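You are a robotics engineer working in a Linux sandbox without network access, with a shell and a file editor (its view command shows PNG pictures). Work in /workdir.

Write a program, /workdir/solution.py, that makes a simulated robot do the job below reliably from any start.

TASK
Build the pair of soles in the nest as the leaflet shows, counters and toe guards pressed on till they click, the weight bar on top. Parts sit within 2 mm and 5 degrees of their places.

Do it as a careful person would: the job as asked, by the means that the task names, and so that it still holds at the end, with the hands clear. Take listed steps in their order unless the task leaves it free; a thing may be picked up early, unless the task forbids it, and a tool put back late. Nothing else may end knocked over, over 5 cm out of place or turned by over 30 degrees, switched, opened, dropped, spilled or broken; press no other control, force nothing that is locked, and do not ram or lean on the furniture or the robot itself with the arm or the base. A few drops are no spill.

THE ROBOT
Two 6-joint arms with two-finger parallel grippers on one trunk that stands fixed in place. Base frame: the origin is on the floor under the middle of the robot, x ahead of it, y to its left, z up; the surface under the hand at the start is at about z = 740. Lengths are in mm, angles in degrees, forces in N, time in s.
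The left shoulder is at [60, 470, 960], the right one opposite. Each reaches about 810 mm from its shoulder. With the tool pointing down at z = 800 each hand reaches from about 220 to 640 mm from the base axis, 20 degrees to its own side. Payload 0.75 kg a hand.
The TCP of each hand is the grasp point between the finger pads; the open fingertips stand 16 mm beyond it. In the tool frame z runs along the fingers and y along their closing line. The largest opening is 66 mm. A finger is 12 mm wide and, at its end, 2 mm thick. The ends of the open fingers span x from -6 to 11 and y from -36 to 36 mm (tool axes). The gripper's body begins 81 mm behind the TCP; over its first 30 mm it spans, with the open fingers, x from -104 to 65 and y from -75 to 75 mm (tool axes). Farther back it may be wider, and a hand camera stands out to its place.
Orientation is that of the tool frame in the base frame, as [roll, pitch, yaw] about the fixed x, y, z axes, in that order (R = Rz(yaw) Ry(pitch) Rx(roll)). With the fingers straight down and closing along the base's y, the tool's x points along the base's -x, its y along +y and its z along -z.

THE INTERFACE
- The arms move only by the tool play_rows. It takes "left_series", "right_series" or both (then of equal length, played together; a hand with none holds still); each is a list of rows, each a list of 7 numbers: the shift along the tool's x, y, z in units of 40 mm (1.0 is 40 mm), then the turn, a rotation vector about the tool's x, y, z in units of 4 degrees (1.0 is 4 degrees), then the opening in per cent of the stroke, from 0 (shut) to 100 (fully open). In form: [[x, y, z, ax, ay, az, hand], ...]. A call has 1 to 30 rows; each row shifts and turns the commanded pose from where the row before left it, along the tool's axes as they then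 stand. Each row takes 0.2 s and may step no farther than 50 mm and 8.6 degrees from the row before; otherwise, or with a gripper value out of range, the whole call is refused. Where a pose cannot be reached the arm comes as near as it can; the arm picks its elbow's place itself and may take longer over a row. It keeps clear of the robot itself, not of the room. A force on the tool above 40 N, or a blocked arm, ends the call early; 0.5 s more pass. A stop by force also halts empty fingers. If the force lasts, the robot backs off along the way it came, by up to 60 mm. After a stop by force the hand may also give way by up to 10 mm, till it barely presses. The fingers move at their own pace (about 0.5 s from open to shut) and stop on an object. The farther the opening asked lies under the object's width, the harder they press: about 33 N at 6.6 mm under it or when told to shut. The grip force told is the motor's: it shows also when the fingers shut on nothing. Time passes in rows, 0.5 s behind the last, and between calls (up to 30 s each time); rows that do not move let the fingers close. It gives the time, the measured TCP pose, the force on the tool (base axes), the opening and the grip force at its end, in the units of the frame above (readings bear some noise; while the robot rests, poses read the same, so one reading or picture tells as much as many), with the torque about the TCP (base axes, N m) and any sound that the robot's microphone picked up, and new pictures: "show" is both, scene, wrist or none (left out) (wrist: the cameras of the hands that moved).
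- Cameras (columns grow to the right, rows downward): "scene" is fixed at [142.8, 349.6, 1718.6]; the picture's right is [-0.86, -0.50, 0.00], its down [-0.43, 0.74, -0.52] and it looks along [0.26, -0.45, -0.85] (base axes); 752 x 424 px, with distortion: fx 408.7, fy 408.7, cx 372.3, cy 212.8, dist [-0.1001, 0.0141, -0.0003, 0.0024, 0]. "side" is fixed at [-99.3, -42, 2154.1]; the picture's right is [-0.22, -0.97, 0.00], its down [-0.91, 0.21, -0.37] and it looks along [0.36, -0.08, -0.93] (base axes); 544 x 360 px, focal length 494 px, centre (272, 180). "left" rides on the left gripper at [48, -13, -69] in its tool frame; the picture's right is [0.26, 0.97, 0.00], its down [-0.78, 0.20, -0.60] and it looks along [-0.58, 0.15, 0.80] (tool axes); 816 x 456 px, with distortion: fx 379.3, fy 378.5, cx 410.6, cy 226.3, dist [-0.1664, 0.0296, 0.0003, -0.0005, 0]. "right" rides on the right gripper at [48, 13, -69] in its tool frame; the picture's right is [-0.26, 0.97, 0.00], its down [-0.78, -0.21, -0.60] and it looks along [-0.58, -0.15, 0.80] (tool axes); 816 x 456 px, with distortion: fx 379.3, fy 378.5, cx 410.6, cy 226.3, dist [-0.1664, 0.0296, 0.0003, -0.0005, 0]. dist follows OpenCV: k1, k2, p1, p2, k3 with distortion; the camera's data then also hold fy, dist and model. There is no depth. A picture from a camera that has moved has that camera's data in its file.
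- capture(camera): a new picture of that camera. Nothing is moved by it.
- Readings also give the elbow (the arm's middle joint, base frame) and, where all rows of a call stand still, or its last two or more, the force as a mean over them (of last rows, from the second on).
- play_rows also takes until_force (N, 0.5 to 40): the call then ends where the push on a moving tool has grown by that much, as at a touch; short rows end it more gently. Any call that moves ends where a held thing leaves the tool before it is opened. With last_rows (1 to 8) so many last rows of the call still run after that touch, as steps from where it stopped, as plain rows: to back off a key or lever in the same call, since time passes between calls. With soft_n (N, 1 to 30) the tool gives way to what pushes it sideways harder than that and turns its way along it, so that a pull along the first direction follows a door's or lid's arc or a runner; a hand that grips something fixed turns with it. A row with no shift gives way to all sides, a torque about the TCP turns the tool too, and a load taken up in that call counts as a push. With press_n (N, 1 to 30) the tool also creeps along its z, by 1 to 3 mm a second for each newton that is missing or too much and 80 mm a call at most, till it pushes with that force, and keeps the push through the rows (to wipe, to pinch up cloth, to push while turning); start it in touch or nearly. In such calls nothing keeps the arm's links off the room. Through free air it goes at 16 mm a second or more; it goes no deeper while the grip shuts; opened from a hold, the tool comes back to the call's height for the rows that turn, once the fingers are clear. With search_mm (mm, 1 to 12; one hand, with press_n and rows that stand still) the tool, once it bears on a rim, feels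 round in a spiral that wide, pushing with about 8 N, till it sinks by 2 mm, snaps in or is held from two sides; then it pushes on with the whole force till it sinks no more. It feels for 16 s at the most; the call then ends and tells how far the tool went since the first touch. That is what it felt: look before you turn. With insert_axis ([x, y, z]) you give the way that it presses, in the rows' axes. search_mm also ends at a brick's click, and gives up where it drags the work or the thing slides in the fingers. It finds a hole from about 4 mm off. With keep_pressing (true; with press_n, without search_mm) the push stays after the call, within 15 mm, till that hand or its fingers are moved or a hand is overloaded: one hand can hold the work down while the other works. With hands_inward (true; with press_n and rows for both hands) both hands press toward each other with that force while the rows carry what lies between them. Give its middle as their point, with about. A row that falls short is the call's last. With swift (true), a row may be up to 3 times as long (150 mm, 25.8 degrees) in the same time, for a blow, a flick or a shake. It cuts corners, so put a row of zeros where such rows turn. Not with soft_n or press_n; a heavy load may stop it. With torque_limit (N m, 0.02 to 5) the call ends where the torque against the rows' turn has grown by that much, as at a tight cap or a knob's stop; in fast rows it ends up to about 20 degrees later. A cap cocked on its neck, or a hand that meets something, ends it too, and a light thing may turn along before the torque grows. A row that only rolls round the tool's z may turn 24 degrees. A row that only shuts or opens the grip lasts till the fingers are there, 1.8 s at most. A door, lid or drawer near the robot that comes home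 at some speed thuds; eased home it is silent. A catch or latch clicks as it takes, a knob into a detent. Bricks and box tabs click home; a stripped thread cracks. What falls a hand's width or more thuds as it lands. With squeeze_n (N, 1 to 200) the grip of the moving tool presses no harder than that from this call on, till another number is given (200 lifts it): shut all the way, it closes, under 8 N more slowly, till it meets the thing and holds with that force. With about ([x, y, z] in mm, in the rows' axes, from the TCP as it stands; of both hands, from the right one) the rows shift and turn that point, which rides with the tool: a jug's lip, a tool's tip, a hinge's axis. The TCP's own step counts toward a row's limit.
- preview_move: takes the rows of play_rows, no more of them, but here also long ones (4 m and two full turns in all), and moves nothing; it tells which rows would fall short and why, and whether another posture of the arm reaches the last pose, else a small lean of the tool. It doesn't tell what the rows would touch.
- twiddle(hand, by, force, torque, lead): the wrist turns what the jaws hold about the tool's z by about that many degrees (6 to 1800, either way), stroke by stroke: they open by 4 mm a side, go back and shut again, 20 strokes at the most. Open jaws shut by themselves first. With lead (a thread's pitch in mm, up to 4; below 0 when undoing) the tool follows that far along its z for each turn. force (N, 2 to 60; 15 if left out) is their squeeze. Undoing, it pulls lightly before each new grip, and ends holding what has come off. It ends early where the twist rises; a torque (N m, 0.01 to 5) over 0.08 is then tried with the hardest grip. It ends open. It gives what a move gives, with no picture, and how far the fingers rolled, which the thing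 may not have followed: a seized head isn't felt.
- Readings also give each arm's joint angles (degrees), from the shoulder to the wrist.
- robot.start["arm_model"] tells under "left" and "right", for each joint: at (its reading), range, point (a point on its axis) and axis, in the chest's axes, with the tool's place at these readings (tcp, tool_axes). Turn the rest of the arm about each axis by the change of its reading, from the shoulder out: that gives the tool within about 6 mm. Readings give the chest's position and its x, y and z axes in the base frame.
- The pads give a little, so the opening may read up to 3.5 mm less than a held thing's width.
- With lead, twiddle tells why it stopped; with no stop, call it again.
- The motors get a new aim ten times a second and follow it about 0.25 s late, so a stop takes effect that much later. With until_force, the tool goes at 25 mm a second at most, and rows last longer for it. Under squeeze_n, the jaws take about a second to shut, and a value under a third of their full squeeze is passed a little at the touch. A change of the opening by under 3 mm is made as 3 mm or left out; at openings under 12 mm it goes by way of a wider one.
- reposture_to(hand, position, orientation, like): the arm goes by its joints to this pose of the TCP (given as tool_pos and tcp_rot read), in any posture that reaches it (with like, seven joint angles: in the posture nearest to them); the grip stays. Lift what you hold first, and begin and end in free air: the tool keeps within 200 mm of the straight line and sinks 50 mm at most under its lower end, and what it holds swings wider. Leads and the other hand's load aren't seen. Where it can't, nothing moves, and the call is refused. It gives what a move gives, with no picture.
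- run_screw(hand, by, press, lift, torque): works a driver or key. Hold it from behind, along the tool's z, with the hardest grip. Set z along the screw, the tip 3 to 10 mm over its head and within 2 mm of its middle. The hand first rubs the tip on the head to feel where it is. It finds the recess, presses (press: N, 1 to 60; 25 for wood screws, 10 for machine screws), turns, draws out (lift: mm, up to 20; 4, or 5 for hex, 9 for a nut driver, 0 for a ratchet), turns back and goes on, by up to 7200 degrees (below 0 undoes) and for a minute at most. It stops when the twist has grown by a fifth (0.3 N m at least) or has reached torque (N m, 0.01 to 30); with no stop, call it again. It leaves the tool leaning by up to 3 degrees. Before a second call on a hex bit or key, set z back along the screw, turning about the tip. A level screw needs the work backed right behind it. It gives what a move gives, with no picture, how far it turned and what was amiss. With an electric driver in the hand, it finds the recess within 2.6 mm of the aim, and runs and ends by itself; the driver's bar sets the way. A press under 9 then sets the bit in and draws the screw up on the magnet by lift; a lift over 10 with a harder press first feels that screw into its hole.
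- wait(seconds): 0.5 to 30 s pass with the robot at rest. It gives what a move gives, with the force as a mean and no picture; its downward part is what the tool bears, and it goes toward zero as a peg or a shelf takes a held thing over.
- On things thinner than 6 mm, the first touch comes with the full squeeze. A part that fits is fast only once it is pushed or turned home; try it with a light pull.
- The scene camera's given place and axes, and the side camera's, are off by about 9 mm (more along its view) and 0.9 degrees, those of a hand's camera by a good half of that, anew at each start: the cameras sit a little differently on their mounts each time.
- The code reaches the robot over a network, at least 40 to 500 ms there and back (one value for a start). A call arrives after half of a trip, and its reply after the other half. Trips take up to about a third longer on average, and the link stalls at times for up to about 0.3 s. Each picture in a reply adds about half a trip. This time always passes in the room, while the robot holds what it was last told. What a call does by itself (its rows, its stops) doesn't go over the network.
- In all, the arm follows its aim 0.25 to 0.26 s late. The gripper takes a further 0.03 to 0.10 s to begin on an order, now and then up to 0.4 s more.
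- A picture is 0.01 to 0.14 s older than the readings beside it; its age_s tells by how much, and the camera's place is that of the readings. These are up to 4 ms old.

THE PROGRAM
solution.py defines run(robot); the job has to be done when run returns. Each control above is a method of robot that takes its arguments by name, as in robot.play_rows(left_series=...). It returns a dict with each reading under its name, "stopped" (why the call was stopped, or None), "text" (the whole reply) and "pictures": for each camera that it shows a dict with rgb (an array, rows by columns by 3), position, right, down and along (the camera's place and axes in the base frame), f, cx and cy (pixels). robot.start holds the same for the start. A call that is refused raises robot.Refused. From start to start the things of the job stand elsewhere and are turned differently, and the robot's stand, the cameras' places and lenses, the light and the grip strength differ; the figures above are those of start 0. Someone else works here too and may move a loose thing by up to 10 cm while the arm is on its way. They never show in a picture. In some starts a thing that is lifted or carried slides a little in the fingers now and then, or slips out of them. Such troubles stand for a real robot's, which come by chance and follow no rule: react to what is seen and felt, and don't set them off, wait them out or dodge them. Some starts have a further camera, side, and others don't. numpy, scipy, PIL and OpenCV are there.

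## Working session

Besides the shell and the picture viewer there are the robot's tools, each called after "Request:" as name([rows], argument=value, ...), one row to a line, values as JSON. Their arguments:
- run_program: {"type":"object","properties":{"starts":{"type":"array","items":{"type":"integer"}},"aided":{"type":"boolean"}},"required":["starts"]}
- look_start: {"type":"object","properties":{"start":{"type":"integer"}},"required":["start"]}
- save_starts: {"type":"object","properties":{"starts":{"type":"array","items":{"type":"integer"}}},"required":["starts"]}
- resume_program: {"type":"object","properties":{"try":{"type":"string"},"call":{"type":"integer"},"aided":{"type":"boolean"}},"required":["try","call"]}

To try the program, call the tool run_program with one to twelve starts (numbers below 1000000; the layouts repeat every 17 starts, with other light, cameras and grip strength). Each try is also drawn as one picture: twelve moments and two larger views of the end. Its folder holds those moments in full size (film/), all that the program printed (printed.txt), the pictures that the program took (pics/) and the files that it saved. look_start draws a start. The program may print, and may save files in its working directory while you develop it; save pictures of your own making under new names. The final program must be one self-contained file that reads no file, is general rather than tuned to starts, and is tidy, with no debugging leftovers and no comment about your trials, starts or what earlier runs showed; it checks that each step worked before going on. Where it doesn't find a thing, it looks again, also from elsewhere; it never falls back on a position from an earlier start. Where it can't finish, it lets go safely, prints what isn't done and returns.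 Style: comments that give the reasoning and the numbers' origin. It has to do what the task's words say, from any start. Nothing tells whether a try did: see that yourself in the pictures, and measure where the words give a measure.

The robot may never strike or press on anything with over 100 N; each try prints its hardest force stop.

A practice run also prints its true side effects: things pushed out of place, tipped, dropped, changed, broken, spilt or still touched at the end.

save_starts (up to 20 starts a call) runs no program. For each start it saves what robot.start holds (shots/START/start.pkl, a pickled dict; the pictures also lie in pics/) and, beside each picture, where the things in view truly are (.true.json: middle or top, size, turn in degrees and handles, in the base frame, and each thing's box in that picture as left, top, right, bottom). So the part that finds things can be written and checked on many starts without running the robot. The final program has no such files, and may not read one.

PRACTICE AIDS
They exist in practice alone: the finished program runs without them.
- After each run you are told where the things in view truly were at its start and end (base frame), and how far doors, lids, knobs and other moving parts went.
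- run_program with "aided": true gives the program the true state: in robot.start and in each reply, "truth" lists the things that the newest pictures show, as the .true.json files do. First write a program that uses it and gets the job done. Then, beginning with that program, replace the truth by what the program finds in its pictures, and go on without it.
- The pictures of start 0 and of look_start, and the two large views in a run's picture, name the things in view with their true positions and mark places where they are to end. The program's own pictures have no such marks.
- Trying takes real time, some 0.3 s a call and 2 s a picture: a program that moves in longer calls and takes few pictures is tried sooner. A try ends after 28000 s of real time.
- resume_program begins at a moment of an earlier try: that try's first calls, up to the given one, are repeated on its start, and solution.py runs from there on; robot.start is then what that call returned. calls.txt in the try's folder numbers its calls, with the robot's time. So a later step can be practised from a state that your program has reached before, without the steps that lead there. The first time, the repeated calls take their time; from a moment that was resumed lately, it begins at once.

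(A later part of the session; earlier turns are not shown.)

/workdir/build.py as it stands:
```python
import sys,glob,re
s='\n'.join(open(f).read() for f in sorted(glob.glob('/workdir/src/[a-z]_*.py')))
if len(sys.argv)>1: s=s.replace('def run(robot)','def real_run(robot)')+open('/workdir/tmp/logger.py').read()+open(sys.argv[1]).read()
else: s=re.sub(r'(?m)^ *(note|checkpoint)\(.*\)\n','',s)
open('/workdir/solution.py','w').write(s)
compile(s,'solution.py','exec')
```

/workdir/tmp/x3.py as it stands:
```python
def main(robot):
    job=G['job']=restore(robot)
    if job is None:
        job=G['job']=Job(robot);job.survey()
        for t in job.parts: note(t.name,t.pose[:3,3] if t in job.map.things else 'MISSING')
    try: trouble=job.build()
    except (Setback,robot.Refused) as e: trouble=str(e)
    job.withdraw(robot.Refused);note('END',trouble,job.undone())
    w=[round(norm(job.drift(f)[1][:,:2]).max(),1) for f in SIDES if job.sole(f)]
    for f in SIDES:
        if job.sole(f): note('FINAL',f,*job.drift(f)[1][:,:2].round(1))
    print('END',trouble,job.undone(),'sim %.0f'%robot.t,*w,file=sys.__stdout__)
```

Request:
resume_program(try="036_start36", call=376)

```text
start 36: the program ran to its end; ended at 1364 s after 207 calls; force stops 0; side effects: none; picture: runs/038_start36/film.png
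truly, at the start (base frame, mm): left outsole middle [368.0, 104.0, 745.0], turned -78.0 degrees; left midsole middle [359.0, 221.0, 747.0], turned -95.0 degrees; heel cushion middle [621.0, 342.0, 744.0], turned 2.0 degrees; ball pad middle [577.0, 89.0, 744.0], turned 71.0 degrees; side pad middle [662.0, 150.0, 744.0], turned 7.0 degrees; shank middle [317.0, 369.0, 742.0], turned 77.0 degrees; left insole middle [343.0, 313.0, 752.0], turned -90.0 degrees; right outsole middle [332.0, -317.0, 745.0], turned -99.0 degrees; right midsole middle [327.0, -429.0, 747.0], turned -91.0 degrees; heel cushion middle [609.0, -442.0, 744.0], turned -138.0 degrees; ball pad middle [475.0, -418.0, 744.0], turned -166.0 degrees; side pad middle [518.0, -414.0, 744.0], turned 105.0 degrees; shank middle [591.0, -236.0, 742.0], turned 99.0 degrees; right insole middle [338.0, -524.0, 752.0], turned -94.0 degrees; weight bar middle [515.0, -159.0, 746.0], turned -92.0 degrees; left heel counter middle [732.0, 164.0, 757.0], turned -174.0 degrees
truly, at the end (base frame, mm): left outsole middle [371.0, -55.0, 753.0], turned -90.0 degrees; left midsole middle [370.0, -55.0, 759.0], turned -90.0 degrees; heel cushion middle [301.0, -56.0, 762.0], turned -28.0 degrees; ball pad middle [420.0, -71.0, 762.0], turned -90.0 degrees; side pad middle [411.0, -39.0, 762.0], turned 6.0 degrees; shank middle [357.0, -51.0, 764.0], turned 90.0 degrees; left insole middle [371.0, -55.0, 768.0], turned -90.0 degrees; right outsole middle [370.0, -155.0, 753.0], turned -89.0 degrees; right midsole middle [370.0, -155.0, 759.0], turned -89.0 degrees; heel cushion middle [301.0, -155.0, 762.0], turned -138.0 degrees; ball pad middle [420.0, -139.0, 762.0], turned -89.0 degrees; side pad middle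 [411.0, -170.0, 762.0], turned 103.0 degrees; shank middle [356.0, -159.0, 764.0], turned 91.0 degrees; right insole middle [370.0, -155.0, 768.0], turned -90.0 degrees; weight bar middle [370.0, -105.0, 776.0], turned -90.0 degrees; left heel counter middle [301.0, -55.0, 775.0], turned -91.0 degrees
END None [] sim 1364 1.1 1.3
```

```bash
cd /workdir; grep -v "servo\|dip\|TRUTH\|EST \| view\| held\|press" runs/038_start36/out.txt | cut -c1-220
```

```text
restoring ['/workdir/runs/036_start36/ck/0376_918.9.pkl'] /workdir/runs/038_start36
 376   919 heel counter left [774.42 194.16 740.02] cost inf None None
 376   919  carry left heel counter [774.42 194.16 740.02] left [260.  80. 740.] 180.0
 381   933  grip 2.8 3.4 28.5 [ 0.69 -2.48  3.4 ] 2.4
 391   954 heel counter left [259.    77.18 740.  ] cost 2.38 left -10.0
 397   979   hunt left heel counter 3 [258.12  98.35 739.99] 0
 397   979 SETBACK it is not where it was
 397   979 heel counter left [258.12  98.35 739.99] cost 1.55 left -10.0
 401   991  grip 3.2 3.4 29.0 [ 0.77 -0.05 -0.12] 1.1
 411  1011   down [0.79 1.63] 1.2 [ 0.47 -0.59  1.44 -0.08 -0.29 -0.07]
   ## heard: snap
 422  1025   let go [2.05 0.01] [-1.34 -0.82 -2.02  0.18  3.85 -0.62]
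 427  1042   after (156, 177) [ 0.89 -0.11] [ 0.39 -0.04 -0.18  0.11 -0.07 -0.93] [297.95 -53.03 757.54]
 427  1042 RESULT heel counter left True
 427  1042 heel counter right [ 541.51 -335.29  739.98] cost 0.03 right 0.0
 431  1054  grip 3.7 3.4 29.0 [-0.64  0.55 -1.9 ] 0.7
 446  1079   down [1.31 1.51] 0.8 [ 0.7   1.03  1.22  0.18 -0.41 -0.11]
   ## heard: snap
 453  1088   let go [ 1.09 -0.18] [ 0.37  0.78 -0.23 -0.05 -0.13 -0.41]
 457  1098   after (134, 170) [ 0.56 -0.14] [ 0.05  0.23 -0.28 -0.28  0.02 -0.61] [ 297.83 -155.87  757.54]
 457  1098 RESULT heel counter right True
 457  1098 insole left [342.03 313.59 749.38] cost 7.61 left -28.0
 464  1117  grip 40.7 40.3 13.7 [-0.39 -0.3   0.66] -0.5
 480  1146   down [0.75 1.72] -0.1 [0.17 0.57 1.27 0.06 0.27 0.09]
 489  1159   laid [1.55 0.51]
 495  1167   laid [0.69 0.19]
 495  1167   let go [0.69 0.19] [ 0.24 -0.32  0.15 -0.02  0.02  0.19]
 500  1183   after (210, 231) [ 1.16 -0.17] [ 0.66  0.23 -0.38 -0.17 -0.1   0.4 ] [368.25 -54.   765.34]
 500  1183 RESULT insole left True
 500  1183  drift left 1.11 [-0.2 -0.7] [-0.3 -0.5] [-0.2  0. ] [-1.4  0. ] [-0.8 -0.5] [-1.  -1.1] [ 0.3 -0.9] [-0.2 -0.2] [ 0.4 -0.2]
 500  1183  plan 0.77
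 508  1204   nudge left toe guard left 28.0 [ 0.48 37.06 30.27] [ 0.38  0.55 -0.  ] 31.1 5.98 10.36 [-0.5  -0.01 -2.65]
 509  1205   closed 19.39 19.1 0.7
 515  1225  drift left 0.68 [ 0.3 -0.4] [ 0.1 -0.2] [0.2 0.3] [-0.9 -0. ] [-0.5 -0. ] [-0.4 -0.5] [ 0.6 -0.3] [ 0.3 -0.3] [0.7 0.1]
 515  1225 insole right [ 335.37 -522.97  748.76] cost 1.71 right 10.0
 520  1238  grip 41.2 40.3 14.5 [ 0.69 -0.45  0.58] 0.4
 529  1254   down [1.93 8.02] 1.0 [ 0.95 -1.08  3.85 -0.26  2.5   0.31]
 535  1264   laid [1.22 2.19]
 553  1291   laid [0.77 0.69]
 553  1291   let go [0.77 0.69] [ 0.    0.57  0.47  0.09 -0.12 -0.12]
 557  1301   after (202, 210) [ 0.46 -0.75] [ 0.11  0.31 -1.19  0.71 -0.03 -0.08] [ 367.59 -154.08  764.63]
 557  1301 RESULT insole right True
 557  1301  drift right 0.97 [-0.   0.5] [-0.2  0.1] [-0.1 -0.7] [-0.5 -0.3] [-0.7  1. ] [-1.   0.6] [-0.1  1.1] [-0.5 -0.7] [-0.2  0.5]
 557  1301 weight bar None [ 512.34 -158.21  739.53] cost 3.61 right -10.0
 564  1320  grip 21.6 22.0 29.0 [-1.02 -0.39 -0.42] 2.6
 564  1320   slide [   0. -120.    2.] 538.8 483.77
 565  1327   lifted [ 511.44 -277.29  825.64] [ 0.05 -1.16 -0.4  -0.18 -0.11  0.34] [-0.   -0.55 -0.68  0.13 -0.01 -0.  ] [6.9, 2.7, -4.3]
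 578  1349   down [0.93 0.41] -5.0 [-0.35 -0.42  0.25 -0.07 -0.07  0.21]
 578  1349   let go [0.93 0.41] [-0.35 -0.42  0.25 -0.07 -0.07  0.21]
 582  1360   after (217, 231) [ 0.46 -0.42] [-0.15 -0.34 -0.56 -0.05 -0.14 -0.07] [ 367.97 -103.84  769.42]
 582  1360 RESULT weight bar None True
 583  1364 END None []
 583  1364 FINAL left [ 0.4 -0.5] [ 0.1 -0.8] [0.  0.1] [-1.1 -0.3] [-0.6 -0.1] [-0.5 -0.6] [ 0.5 -0.3] [ 0.1 -0.4] [ 0.4 -0.1]
 583  1364 FINAL right [-0.2  0.6] [-0.3  0.2] [-0.1 -0.6] [-0.5 -0.3] [-0.7  1.1] [-1.   0.8] [-0.3  1.3] [-0.4 -0.7] [-0.3  0.7]
cpu 25.729796227999998 sim 1364.2
```

```bash
cd /workdir; cat src/c_picture.py src/g_find.py
```

```text
# ---------------------------------------------------------------- pictures

# Lens and nominal mount of the hand cameras, from the robot's data sheet.
LENS = np.array([[379.3, 0, 410.6], [0, 378.5, 226.3], [0, 0, 1]])
DISTORTION = np.array([-0.1664, 0.0296, 0.0003, -0.0005])
COLUMNS, ROWS = 816, 456

# Colours as (log red/green, log blue/green), with the grey table at zero.
CHROMA = {'tan': (0.41, -0.65), 'teal': (-0.5, -0.04), 'blue': (-0.21, 0.55),
          'orange': (0.70, -0.98), 'red': (1.14, -0.07), 'yellow': (0.21, -1.33)}
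FINGER = 255  # the fingers' label in a drawing


def nominal_mount(side):
    y = SIDES[side]
    axes = np.array([[0.256 * y, -0.7758, -0.5766], [0.9667, 0.2053 * y, 0.1528 * y],
                     [0, -0.5966, 0.8025]])
    return frame(rotation(cv2.Rodrigues(axes)[0]), (47.8, -12.7 * y, -69.0))


def project(points):
    """Camera coordinates to pixels. Points far outside the view are held at its border."""
    depth = np.maximum(points[..., 2], 5)
    x, y = np.clip(points[..., 0] / depth, -2, 2), np.clip(points[..., 1] / depth, -1.3, 1.3)
    k1, k2, p1, p2 = DISTORTION
    r2 = x * x + y * y
    gain = 1 + k1 * r2 + k2 * r2 * r2
    u = x * gain + 2 * p1 * x * y + p2 * (r2 + 2 * x * x)
    v = y * gain + 2 * p2 * x * y + p1 * (r2 + 2 * y * y)
    return np.stack([u, v], -1) * np.diag(LENS)[:2] + LENS[:2, 2]


def onto_level(camera, pixels, z):
    """Where the rays of these pixels meet the level z."""
    plain = cv2.undistortPointsIter(np.array(pixels, float).reshape(-1, 1, 2), LENS, DISTORTION,
                                    None, None, (3, 30, 1e-7)).reshape(-1, 2)
    rays = lift(plain, 1) @ camera[:3, :3].T
    return camera[:3, 3] + rays * ((z - camera[2, 3]) / np.minimum(rays[:, 2:], -0.02))


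def in_view(pixels, margin=4):
    return ((pixels > margin) & (pixels < [COLUMNS - margin, ROWS - margin])).all(-1)


def at_pixels(image, pixels):
    index = np.clip(np.rint(pixels).astype(int), 0, [COLUMNS - 1, ROWS - 1])
    return image[index[..., 1], index[..., 0]]


def chroma_of(rgb):
    log = np.log(rgb + 6)  # the offset quiets the noise of dark pixels
    return log[..., ::2] - log[..., 1:2]


def likeness(rgb, look):
    """From 0 to 1, how near the colours are to a coloured look."""
    return np.clip(1.5 - 1.6 * norm(chroma_of(rgb) - CHROMA[look]) / norm(CHROMA[look]), 0, 1)


def colour_of(look):
    red, blue = np.exp(CHROMA.get(look, (0, 0)))
    return np.array([red, 1, blue]) / norm([red, 1, blue])


def finger_corners(opening, back):
    """Corners (finger, corner, back, xyz) of the tapered fingers, back mm behind their tips."""
    back = np.asarray(back, float)
    inner, outer = opening / 2 - 0.1 + 0.1 * back, opening / 2 + 2.15 + 0.43 * back
    far, near = -1.2 - 0.362 * back, 8.6 + 0.203 * back
    return np.array([[np.c_[x, s * y, 16 - back] for x, y in
                      ((far, inner), (near, inner), (near, outer), (far, outer))] for s in (-1, 1)])


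def profiles(image, pixels, normals, reach):
    """The image across each edge point, at half pixels."""
    steps = np.arange(-2 * reach, 2 * reach + 1) / 2
    grid = (pixels[:, None] + normals[:, None] * steps[:, None]).astype('f4')
    return steps, cv2.remap(image, grid[..., 0], grid[..., 1], cv2.INTER_LINEAR,
                            borderMode=cv2.BORDER_REPLICATE)


def best_steps(steps, rgb, weights, gate):
    """The place and strength of the likeliest edge in each profile, near ones preferred.

    An edge is a fall of the colours weighted by weights; gate says how likely it is the right one.
    """
    steps, falls = steps[6:-6], (rgb[:, 5:-7] - rgb[:, 7:-5]) * weights
    slope, row, top = np.maximum(falls.sum(2), 0), np.arange(len(rgb)), len(steps) - 2
    k = (np.sqrt(slope) * gate * np.exp(-0.4 * (steps / steps[-1]) ** 2)).argmax(1).clip(1, top)
    for _ in range(3):
        k = np.clip(k + (slope[row, k + 1] > slope[row, k]) - (slope[row, k - 1] > slope[row, k]),
                    1, top)
    a, b, c = slope[row, k - 1], slope[row, k], slope[row, k + 1]
    peak = np.clip((a - c) / np.minimum(a - 2 * b + c, -1e-9), -1, 1) / 4
    # The lens blurs light, not grey values, so the bright side bleeds over by up to a pixel.
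    ratio = np.log((rgb[row, k + 11] + 6) / (rgb[row, k + 1] + 6)).clip(-1.6, 1.6)
    bleed = 0.55 * np.average(ratio, 1, abs(falls[row, k]) + 1e-6)
    return steps[k] + peak + bleed, b * gate[row, k] * (b >= np.maximum(a, c))


def edge_weights(look, behind):
    """Weights of red, green and blue whose sum falls from a look to the one behind it."""
    if look in CHROMA:
        # Measured square to the background's colour, shadows on the background vanish.
        back = colour_of(behind if behind != look else 'table')
        own = colour_of(look) - back * (back @ colour_of(look))
        return 2 * own / norm(own)
    if look == 'black' and behind in CHROMA:
        return -edge_weights(behind, 'table')
    return np.full(3, 0.57 if look == 'white' else -0.57)


def edge_cues(rgb, shape, backgrounds):
    """The weights and the gate that pick out a shape's edges in profiles that run outward."""
    look = shape.look
    table = {behind: edge_weights(look, behind) for behind in set(backgrounds)}
    weights = np.array([table[behind] for behind in backgrounds])[:, None]
    if look in CHROMA:
        alike = likeness(rgb, look)  # beyond a rim may lie the thing's own, darker side
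        return weights, np.clip(2 * (alike[:, :-12] - alike[:, 12:] * (not shape.by_rims)) - 0.4, 0, 1)
    if look == 'steel':  # it may be brighter or darker than what is behind it
        weights = weights * np.sign((rgb[:, 7:-5] - rgb[:, 5:-7]).sum(2, keepdims=True))
    gate = np.clip(2 - norm(chroma_of(rgb[:, :-12])) / 0.2, 0, 1)
    if look == 'black':  # its edge is the first rise, though a recess's rim beyond may be stronger
        grey = rgb[:, :-12, 1] + 6
        risen = np.maximum.accumulate(grey / np.minimum.accumulate(grey, 1), 1)
        gate *= np.clip((1.35 - risen) / 0.15, 0, 1)
    return weights, gate


class Edges:
    """Points of a shape paired with the picture's edges."""

    def __init__(self, points, pixels, normals, expected, reach):
        self.points, self.pixels, self.normals, self.expected = points, pixels, normals, expected
        self.scale = max(reach / 4, 0.7)  # misses beyond this many pixels count less and less

    def misses(self, seen):
        """Pixels by which the model, at this pose in the camera's frame, lies off the edges."""
        return ((project(apply(seen, self.points)) - self.pixels) * self.normals).sum(1)

    def hits(self, seen):
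        """The number of points found where the model has them, to a pixel or a third of a mm."""
        close = np.maximum(1, LENS[0, 0] / 3 / norm(apply(seen, self.points)))
        miss = self.misses(seen)
        rim = np.clip(np.median(np.r_[miss, 0]), -0.6, 0.6)  # from the camera's own blur
        return int((abs(miss - rim) < close).sum())

    def evidence(self, seen):
        """Normal equations for a twist of the thing."""
        miss, scale = self.misses(seen), self.scale
        slope = np.stack([(self.misses(seen @ shift(*step)) - miss) * 100
                          for step in np.eye(3) / 100], 1)
        # Blur and shadow make a thing look a little larger or smaller. That unknown rim of about
        # 0.4 px is solved for and dropped, lest it be taken for a change of distance.
        rows = np.c_[slope, np.cross(self.points, slope), np.ones(len(miss))]
        # Neighbouring points err alike, so many of them tell little more than a few dozen.
        weight = 1 / (1 + (miss / scale) ** 2) / (0.25 * scale ** 2 * (1 + len(miss) / 40))
        full, pull = rows.T @ (rows * weight[:, None]), rows.T @ (miss * weight)
        link = full[:6, 6] / (full[6, 6] + 1 / 0.4 ** 2)
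        return full[:6, :6] - np.outer(link, full[6, :6]), pull[:6] - link * pull[6]


def white_balance(images):
    """The gains that turn the commonest colour, the table's, to grey."""
    pixels = np.vstack([rgb[::4, ::4].reshape(-1, 3) for rgb in images]).astype('f4')
    pixels = pixels[(pixels.min(1) > 50) & (pixels.max(1) < 240)]
    chroma = np.log(pixels[:, ::2] / pixels[:, 1:2])
    common = np.median(chroma, 0)
    for radius in (0.2, 0.1, 0.05, 0.05):
        common = np.median(chroma[norm(chroma - common) < radius], 0)
    return np.exp([-common[0], 0, -common[1]]).astype('f4')


def find_mount(side, opening, images):
    """The camera's place on the hand, from the outline of the open fingers.

    In the median of several pictures the room blurs away and the fingers stay sharp.
    """
    image = cv2.GaussianBlur(np.median(images, 0).astype('f4'), (0, 0), 0.7)
    lines, outward = [], []
    for sign, finger in zip((-1, 1), finger_corners(opening, np.linspace(0, 36, 19))):
        lines += [finger[0, 1:], finger[2, 1:], np.linspace(*finger[:2, 0], 10)[1:-1]]
        outward += [(-1, 0, 0)] * 18 + [(1, sign, 0)] * 18 + [(0, 0, 1)] * 8
    points, along = np.vstack(lines), np.vstack([np.gradient(line, axis=0) for line in lines])

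    def outline(seen):
        pixels = project(apply(seen, points))
        normals = (project(apply(seen, points + along / 100)) - pixels)[:, ::-1] * [1, -1]
        out = project(apply(seen, points + np.divide(outward, 100))) - pixels
        return pixels, normals * (np.sign((normals * out).sum(1)) / norm(normals))[:, None]

    nominal = inverse(nominal_mount(side))
    grid = np.mgrid[-12:13, -12:13, -26:27:2].reshape(3, -1).T  # some 4 times the mounts' scatter
    pixels, normals = project(apply(nominal, points) + grid[:, None]), outline(nominal)[1]
    log = np.log(image.mean(2) + 10)
    contrast = at_pixels(log, pixels + 5 * normals) - at_pixels(log, pixels - 5 * normals)
    seen = shift(*grid[contrast.clip(-0.5, 0.8).sum(1).argmax()]) @ nominal
    prior = np.diag(spread(8, 0.35) ** -2)
    for reach in (12, 8, 5, 3, 3):
        pixels, normals = outline(seen)
        place, strength = best_steps(*profiles(image, pixels, normals, reach + 3), -0.57,
                                     np.ones((len(points), 4 * reach + 1)))
        found = (strength > 6) & in_view(pixels)
        edges = Edges(points[found], (pixels + normals * place[:, None])[found], normals[found],
                      len(points), reach)
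        for _ in range(3):
            weight, pull = edges.evidence(seen)
            pull = pull + prior @ to_twist(inverse(nominal) @ seen)
            seen = seen @ from_twist(-np.linalg.solve(weight + prior, pull))
    return inverse(seen)


class Picture:
    """A hand camera's picture with the arm's readings at that moment."""

    def __init__(self, arm, rgb, joints, opening):
        self.side, self.mount, self.joints, self.opening = arm.side, arm.mount, joints, opening
        self.wobble, self.found, self.ignored = np.zeros(6), {}, set()
        self.fingers = np.zeros((ROWS, COLUMNS), 'u1')
        for corners in finger_corners(self.opening, np.arange(0, 66, 4)):
            pixels = project(apply(inverse(self.mount), corners)).astype('i4')
            for k in range(pixels.shape[1] - 1):
                cv2.fillConvexPoly(self.fingers, cv2.convexHull(pixels[:, k:k + 2].reshape(-1, 2)),
                                   FINGER)
        self.fingers = cv2.dilate(self.fingers, np.ones((5, 5)))
        self.blind = self.fingers.copy()  # where it is no use searching for parts
        self.image = cv2.GaussianBlur((rgb * arm.balance).astype('f4'), (0, 0), 0.7)

    def table_grey(self):
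        pixels = self.image[::8, ::8][self.fingers[::8, ::8] == 0]
        return np.percentile(np.r_[pixels[norm(chroma_of(pixels)) < 0.08, 1], 140], 65)

    def draw(self, camera, scene):
        """Labels of the scene's (thing, pose) pairs: twice their number from 1, plus 1 on top faces.

        The camera looks down, so painting the slices from low to high hides what is behind.
        """
        cuts = []
        for number, (thing, pose) in enumerate(scene, 1):
            seen = inverse(camera) @ pose
            pixels = project(apply(seen, thing.shape.cloud))
            if not in_view(pixels, -10).any() or seen[2, 3] < -thing.shape.radius:
                continue
            pixels, first = np.rint(pixels * 8).astype('i4'), 0
            for z, contours, top in thing.shape.slices:
                ends = first + np.cumsum([0] + [len(c) for c in contours])
                cuts.append((pose[2, 3] + z, 2 * number + int(top),
                             [pixels[a:b] for a, b in zip(ends, ends[1:])]))
                first = ends[-1]
        labels = np.zeros((ROWS, COLUMNS), 'u1')
        for _, label, polygons in sorted(cuts, key=lambda cut: cut[0]):
            cv2.fillPoly(labels, polygons, label, shift=3)
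        return labels | self.fingers

    def edges(self, camera, scene, labels, index, reach):
        """Looks for one thing's visible edges within reach pixels of where the scene has them."""
        shape, seen, number = scene[index][0].shape, inverse(camera) @ scene[index][1], index + 1
        points = apply(seen, shape.edge)
        pixels = project(points)
        along = project(points + shape.along @ seen[:3, :3].T / 100) - pixels
        normals = along[..., ::-1] * [1, -1] / (norm(along)[..., None] + 1e-12)
        sides = [at_pixels(labels, pixels + normals * step) for step in (-1.9, 1.9)]
        own = [(s == 2 * number + 1) if shape.by_rims else (s // 2 == number) for s in sides]
        normals *= (own[0] * 1 - own[1])[..., None]
        beyond = np.einsum('nkc,nkjc->nkj', normals, pixels[:, None] - pixels[:, :, None]).max(2)
        inside, outside = (at_pixels(labels, pixels + normals * step) for step in (-3.5, 3.5))
        # Far or grazing views of an edge, edges next to a finger and mere slivers are left out;
        # but a held wall's far end tells its tilt, and a leaning camera sees that nearly level.
        steepness = 0.1 if shape.look == 'blue' and scene[index][0].holder else 0.42
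        keep = ((own[0] != own[1]) & (beyond < 0.05) & in_view(pixels) & (norm(points) < 520)
                & (-points @ camera[2, :3] > steepness * norm(points))
                & np.isin(inside // 2, (0, number)) & (outside != FINGER))
        looks = np.array(['table'] + [thing.shape.look for thing, _ in scene] + [''] * FINGER)
        if shape.look == 'black':  # its top is the plate's grey; only its sides stand out there
            keep &= (looks[outside // 2] != 'plate') | (shape.edge[..., 2] == 0)
        keep &= keep.cumsum(1) <= 1 + (shape.edge.shape[1] > 2)
        if not keep.any():
            return Edges(np.zeros((0, 3)), np.zeros((0, 2)), np.zeros((0, 2)), 0, reach)
        pixels, normals = pixels[keep], normals[keep]
        steps, rgb = profiles(self.image, pixels, normals, reach + 3)
        place, strength = best_steps(steps, rgb, *edge_cues(rgb, shape, looks[outside[keep] // 2]))
        pixels = pixels + normals * place[:, None]
        found = (strength > 4) & (at_pixels(self.fingers, pixels) == 0)
        return Edges(shape.edge[keep][found], pixels[found], normals[found], len(found), reach)


# ---------------------------------------------------------------- finding things

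def relief(cue, valid, soft, blur=2.5):
    """From -1 to 1, how the cue stands out from its near surroundings."""
    around = cv2.GaussianBlur(cue * valid, (0, 0), blur) / (cv2.GaussianBlur(valid, (0, 0), blur) + 1e-6)
    return np.tanh((cue - around) / soft) * valid


def shank_coloured(rgb, picture):
    """A shank is 0.4 times as bright as the table, and more where it glints; cloth is far darker."""
    grey = rgb[..., 1] / picture.table_grey()
    return (grey > 0.2) & (grey < 0.72) & (norm(chroma_of(rgb)) < 0.17)


def from_above(image, picture, camera, cells, level):
    """An image's values at these cells of a level, and where the picture shows them well."""
    points = apply(inverse(camera), lift(cells.reshape(-1, 2), level)).reshape(len(cells), -1, 3)
    pixels = project(points).astype('f4')
    valid = (in_view(pixels) & (at_pixels(picture.blind, pixels) == 0)
             & (norm(points) < 2.1 * (camera[2, 3] - level)))
    return cv2.remap(image, pixels[..., 0], pixels[..., 1], cv2.INTER_LINEAR), valid.astype('f4')


def outline_peaks(cue, cells, thing, contours, level, count, fitting=None):
    """(score, pose) where a thing's outline correlates best with a cue seen from above."""
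    step = cells[0, 1, 0] - cells[0, 0, 0]
    half = int(thing.shape.radius / step) + 7
    best, best_yaw = np.zeros_like(cue), np.zeros_like(cue)
    for yaw in np.arange(0, period_of(thing.kind), 2 * step / thing.shape.radius):
        mask = np.zeros((8 * half + 4,) * 2, 'u1')
        polygons = [np.rint((c @ about_z(-yaw)[:2, :2] / step + half) * 4 + 1.5).astype('i4')
                    for c in contours]
        if thing.shape.look == 'steel':
            cv2.polylines(mask, polygons, True, 255, 7)
        else:
            cv2.fillPoly(mask, polygons, 255)
        mask = cv2.resize(mask, None, fx=0.25, fy=0.25, interpolation=cv2.INTER_AREA).astype('f4')
        template = mask - cv2.GaussianBlur(mask, (0, 0), 2.5)
        score = cv2.filter2D(cue, -1, template / abs(template).sum(), borderType=cv2.BORDER_CONSTANT)
        if fitting is not None:
            score *= cv2.filter2D(fitting, -1, mask / mask.sum()) > 0.6
        best_yaw[score > best] = yaw
        best = np.maximum(best, score)
    peaks = np.argwhere((best == cv2.dilate(best, np.ones((7, 7)))) & (best > 0.1))
    return [(best[peak], flat(*cells[peak], level, best_yaw[peak]))
            for peak in sorted(map(tuple, peaks), key=lambda peak: -best[peak])[:count]]


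def candidates(picture, camera, thing, level):
    """Poses on a level at which one picture may show the thing."""
    shape, look = thing.shape, thing.shape.look
    step = np.clip(shape.radius / 20, 1.2, 3)
    z, contours, _ = shape.slices[len(shape.slices) // 3] if look == 'blue' else next(
        cut for cut in shape.slices if cut[2])
    cells = np.mgrid[:720:step, :720:step].transpose(2, 1, 0) + camera[:2, 3] + 200 * camera[:2, 2] - 360
    rgb, valid = from_above(picture.image, picture, camera, cells, level + z)
    grey, wanted = np.log(rgb.mean(2) + 10), valid > 0
    if look in CHROMA:
        alike = likeness(rgb, look).astype('f4')
        cue, wanted = relief(alike, valid, 0.15), valid * alike > 0.6
    elif look == 'steel':  # it mirrors the light or the dark, so only its edges are sure
        cue = relief(np.minimum(np.hypot(*np.gradient(grey)), 0.06), cv2.erode(valid, None), 0.02)
    else:
        cue = relief((grey if look == 'white' else -grey) - 0.6 * norm(chroma_of(rgb)), valid, 0.08)
    if wanted.sum() < 30:
        return []
    near = tuple(slice(max(0, k.min() - 20), k.max() + 20) for k in wanted.nonzero())
    return [pose for score, pose in outline_peaks(cue[near], cells[near], thing, contours, level, 5)
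            if score > 0.15]


def shank_candidates(views, thing, levels, known):
    """Poses at which the pictures, laid over each other on one of the levels, may show a shank.

    On the nest's plate only its sides stand out, and too faintly for any one picture.
    """
    cells = np.mgrid[-760:760:1.4, 180:780:1.4][::-1].transpose(1, 2, 0)  # the arms' reach
    sums = np.zeros((len(levels), *cells.shape[:2], 3), 'f4')
    for picture, camera in views:
        # The outlines of known things and of black cloth would drown a faint shank.
        labels = picture.draw(camera, [(other, other.pose) for other in known])
        black = (picture.image[..., 1] < 0.2 * picture.table_grey()).astype('u1')
        labels[cv2.morphologyEx(black, cv2.MORPH_OPEN, np.ones((9, 9))) > 0] = 1
        valid = (cv2.morphologyEx(labels, cv2.MORPH_GRADIENT, np.ones((5, 5))) == 0).astype('f4')
        dark = -np.log(picture.image.mean(2) + 10) - 0.6 * norm(chroma_of(picture.image))
        for label in np.unique(labels):
            dark[labels == label] -= np.median(dark[labels == label])
        layers = np.dstack([relief(dark, valid, 0.08, 4), valid,
                            valid * shank_coloured(picture.image, picture)])
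        near = tuple(slice(k.min(), k.max()) for k in (norm(cells - camera[:2, 3]) < 450).nonzero())
        for total, level in zip(sums, levels):
            values, shown = from_above(layers, picture, camera, cells[near], level)
            weight = (250 / norm(cells[near] - camera[:2, 3]).clip(250)) ** 2
            total[near] += values * (shown * weight)[..., None]
    on_plate = abs(at_cells(heights(known), cells) - PLATE) < 1  # searched apart, for it is so faint
    return [pose for (cue, weight, fitting), level in zip(np.moveaxis(sums, 3, 1), levels)
            for place, count in [(1, 60)] + [(on_plate, 12)] * bool(abs(level - PLATE) < 1)
            for _, pose in outline_peaks(cue / (weight + 0.3), cells, thing, thing.shape.slices[0][1],
                                         level, count, place * (fitting + 0.01) / (weight + 0.01))]


def fallen_candidates(picture, camera, thing, level, known):
    """Poses at which a fallen wall best covers a blue patch that no known wall explains.

    It stands too high for one level to show its outline, so its silhouette is tried at each yaw.
    """
    walls = picture.draw(camera, [(other, other.pose) for other in known if other.kind in WALLS])
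    blue = (likeness(picture.image, 'blue') > 0.5) & (cv2.dilate(walls | picture.blind, None) == 0)
    _, patches, stats, _ = cv2.connectedComponentsWithStats(blue.astype('u1'))
    skin = np.vstack([np.linspace(rib[:, 0], rib[:, -1], 8).reshape(-1, 3) for rib in thing.shape.ribs])
    guesses = []
    for number, (left, top, width, height, area) in enumerate(stats):
        if number == 0 or not 200 < area < 30000:  # a wall from 450 mm off, and from 60 mm
            continue
        patch, fits = np.argwhere(patches == number)[::area // 150, ::-1], []
        middle = onto_level(camera, (left + width / 2, top + height / 2), level + 15)[0]
        for yaw in np.arange(0, 360, 10) * DEG:
            pose = flat(*middle[:2], level, yaw)
            pixels = project(apply(inverse(camera) @ pose, skin))
            pose = shift(*middle - onto_level(camera, (pixels.min(0) + pixels.max(0)) / 2, middle[2])[0]) @ pose
            pixels = project(apply(inverse(camera) @ pose, skin))
            fits.append((gap(pixels, patch).mean() + gap(patch, pixels).mean(), yaw, pose))
        guesses += [pose for k, (miss, _, pose) in enumerate(fits)
                    if miss < min(fits[k - 1][0], fits[(k + 1) % len(fits)][0], 0.35 * area ** 0.5)]
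    return guesses


class Sighting:
    """A thing fitted from a first guess to (picture, camera) pairs, among the things already known."""

    def __init__(self, views, thing, guess, deviation, known):
        self.pose, self.edges, self.hits, self.worth = guess, {}, 0, 0.0
        near = [(other, other.pose) for other in known if other is not thing and norm(
            other.pose[:2, 3] - guess[:2, 3]) < other.shape.radius + thing.shape.radius + 20]
        prior, size = np.diag((deviation * thing.freedom) ** -2), len(thing.shape.edge)
        for share in (1, 0.8, 0.6, 0.4, 0, 0):
            scene = [(thing, self.pose)] + near
            labels = [picture.draw(camera, scene) for picture, camera in views]
            for (picture, camera), drawn in zip(views, labels):
                reach = share * min(16, thing.shape.radius * 160 / norm((camera - guess)[:3, 3]))
                self.edges[picture] = picture.edges(camera, scene, drawn, 0, max(3, round(reach)))
            if sum(len(edges.points) for edges in self.edges.values()) < 0.2 * size * len(views):
                return
            for _ in range(2):
                weight, pull = map(sum, zip(*(self.edges[picture].evidence(inverse(camera) @ self.pose)
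                                              for picture, camera in views)))
                pull = pull + prior @ to_twist(inverse(guess) @ self.pose)
                self.pose = self.pose @ from_twist(-np.linalg.solve(weight + prior, pull))
        self.hits = sum(self.edges[picture].hits(inverse(camera) @ self.pose) for picture, camera in views)
        expected = sum(edges.expected for edges in self.edges.values())
        share = self.hits / max(expected, 0.6 * size * len(views))
        self.worth = share ** 4
        if thing.kind == 'shank':  # any two parallel edges make up two thirds of its outline
            self.worth = (len(views) - 0.5) * np.clip((share - 0.67) / 0.23, 0, 1)
            # It lies on nothing steeper, lengthwise and across, or higher than this.
            self.worth *= (abs(self.pose[2, :2]) < (0.5, 0.3)).all() and -5 < self.pose[2, 3] - TABLE < 40
        if thing.kind in RECESS:
            self.worth *= np.median([self.face_fits(thing, picture, drawn == 3)
                                     for (picture, _), drawn in zip(views, labels)])

    @staticmethod
    def face_fits(thing, picture, top):
        """Nuts and prints can have a small part's outline, but not its even face."""
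        face = picture.image[cv2.erode(top.astype('u1'), None) > 0]
        if not len(face) or (thing.kind == 'shank' and not shank_coloured(np.median(face, 0), picture)):
            return 0.0
        dark, bright = np.percentile(face.max(1), [15, 85])
        return np.clip((0.3 - np.log((bright + 10) / (dark + 10))) / 0.12, 0, 1)


def views_of(point, views, count=6):
    """The nearest of the views that show a point."""
    shown = []
    for picture, camera in views:
        seen = apply(inverse(camera), point)
        if in_view(project(seen), 20) and not at_pixels(picture.blind, project(seen)) and norm(seen) < 450:
            shown.append((norm(seen), (picture, camera)))
    return [view for _, view in sorted(shown, key=lambda pair: pair[0])[:count]]


def sightings(views, thing, above, known):
    """Groups of sightings that agree on a place, each with its best one first."""
    if thing.kind == 'shank':  # it may lie on or against anything
        guesses = shank_candidates(views, thing, above + np.array([TABLE + 1, TABLE + 6, PLATE]), known)
        found = [Sighting(shown, thing, guess, spread((3, 3, 4), 15), known)
                 for guess in guesses if (shown := views_of(guess[:3, 3], views))]
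    elif thing.roll:
        found = [Sighting([view], thing, guess, spread((5, 5, 3 + above / 3), 10), known)
                 for view in views for guess in fallen_candidates(*view, thing, TABLE + above, known)]
    else:
        level = TABLE + above + {'nest': 8, 'insole': 10}.get(thing.kind, 0)
        # The nest comes before the arms' errors, of up to 6 degrees, are known.
        deviation = spread(8, 4) if thing.kind == 'nest' else spread(
            (5, 5, 3 + above / 3), (1.5 + above / 3,) * 2 + (10,))
        found = [Sighting([view], thing, guess, deviation, known)
                 for view in views for guess in candidates(*view, thing, level)]
    groups, period = [], period_of(thing.kind)
    for sighting in sorted(found, key=lambda s: -s.worth):
        if sighting.worth < 0.04:
            break
        group = next((g for g in groups if norm(g[0].pose[:2, 3] - sighting.pose[:2, 3])
                      < 12 + thing.shape.radius / 5), None)
        if group is None:
            groups.append([sighting])
        elif (abs(wrap(yaw_of(group[0].pose) - yaw_of(sighting.pose), period)) < 0.3
              and not any(other.edges.keys() & sighting.edges.keys() for other in group)):
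            group.append(sighting)
    return groups
```

```bash
cd /workdir; python build.py tmp/x3.py; rm -rf src_039; cp -r src src_039
```

```text
(no output)
```

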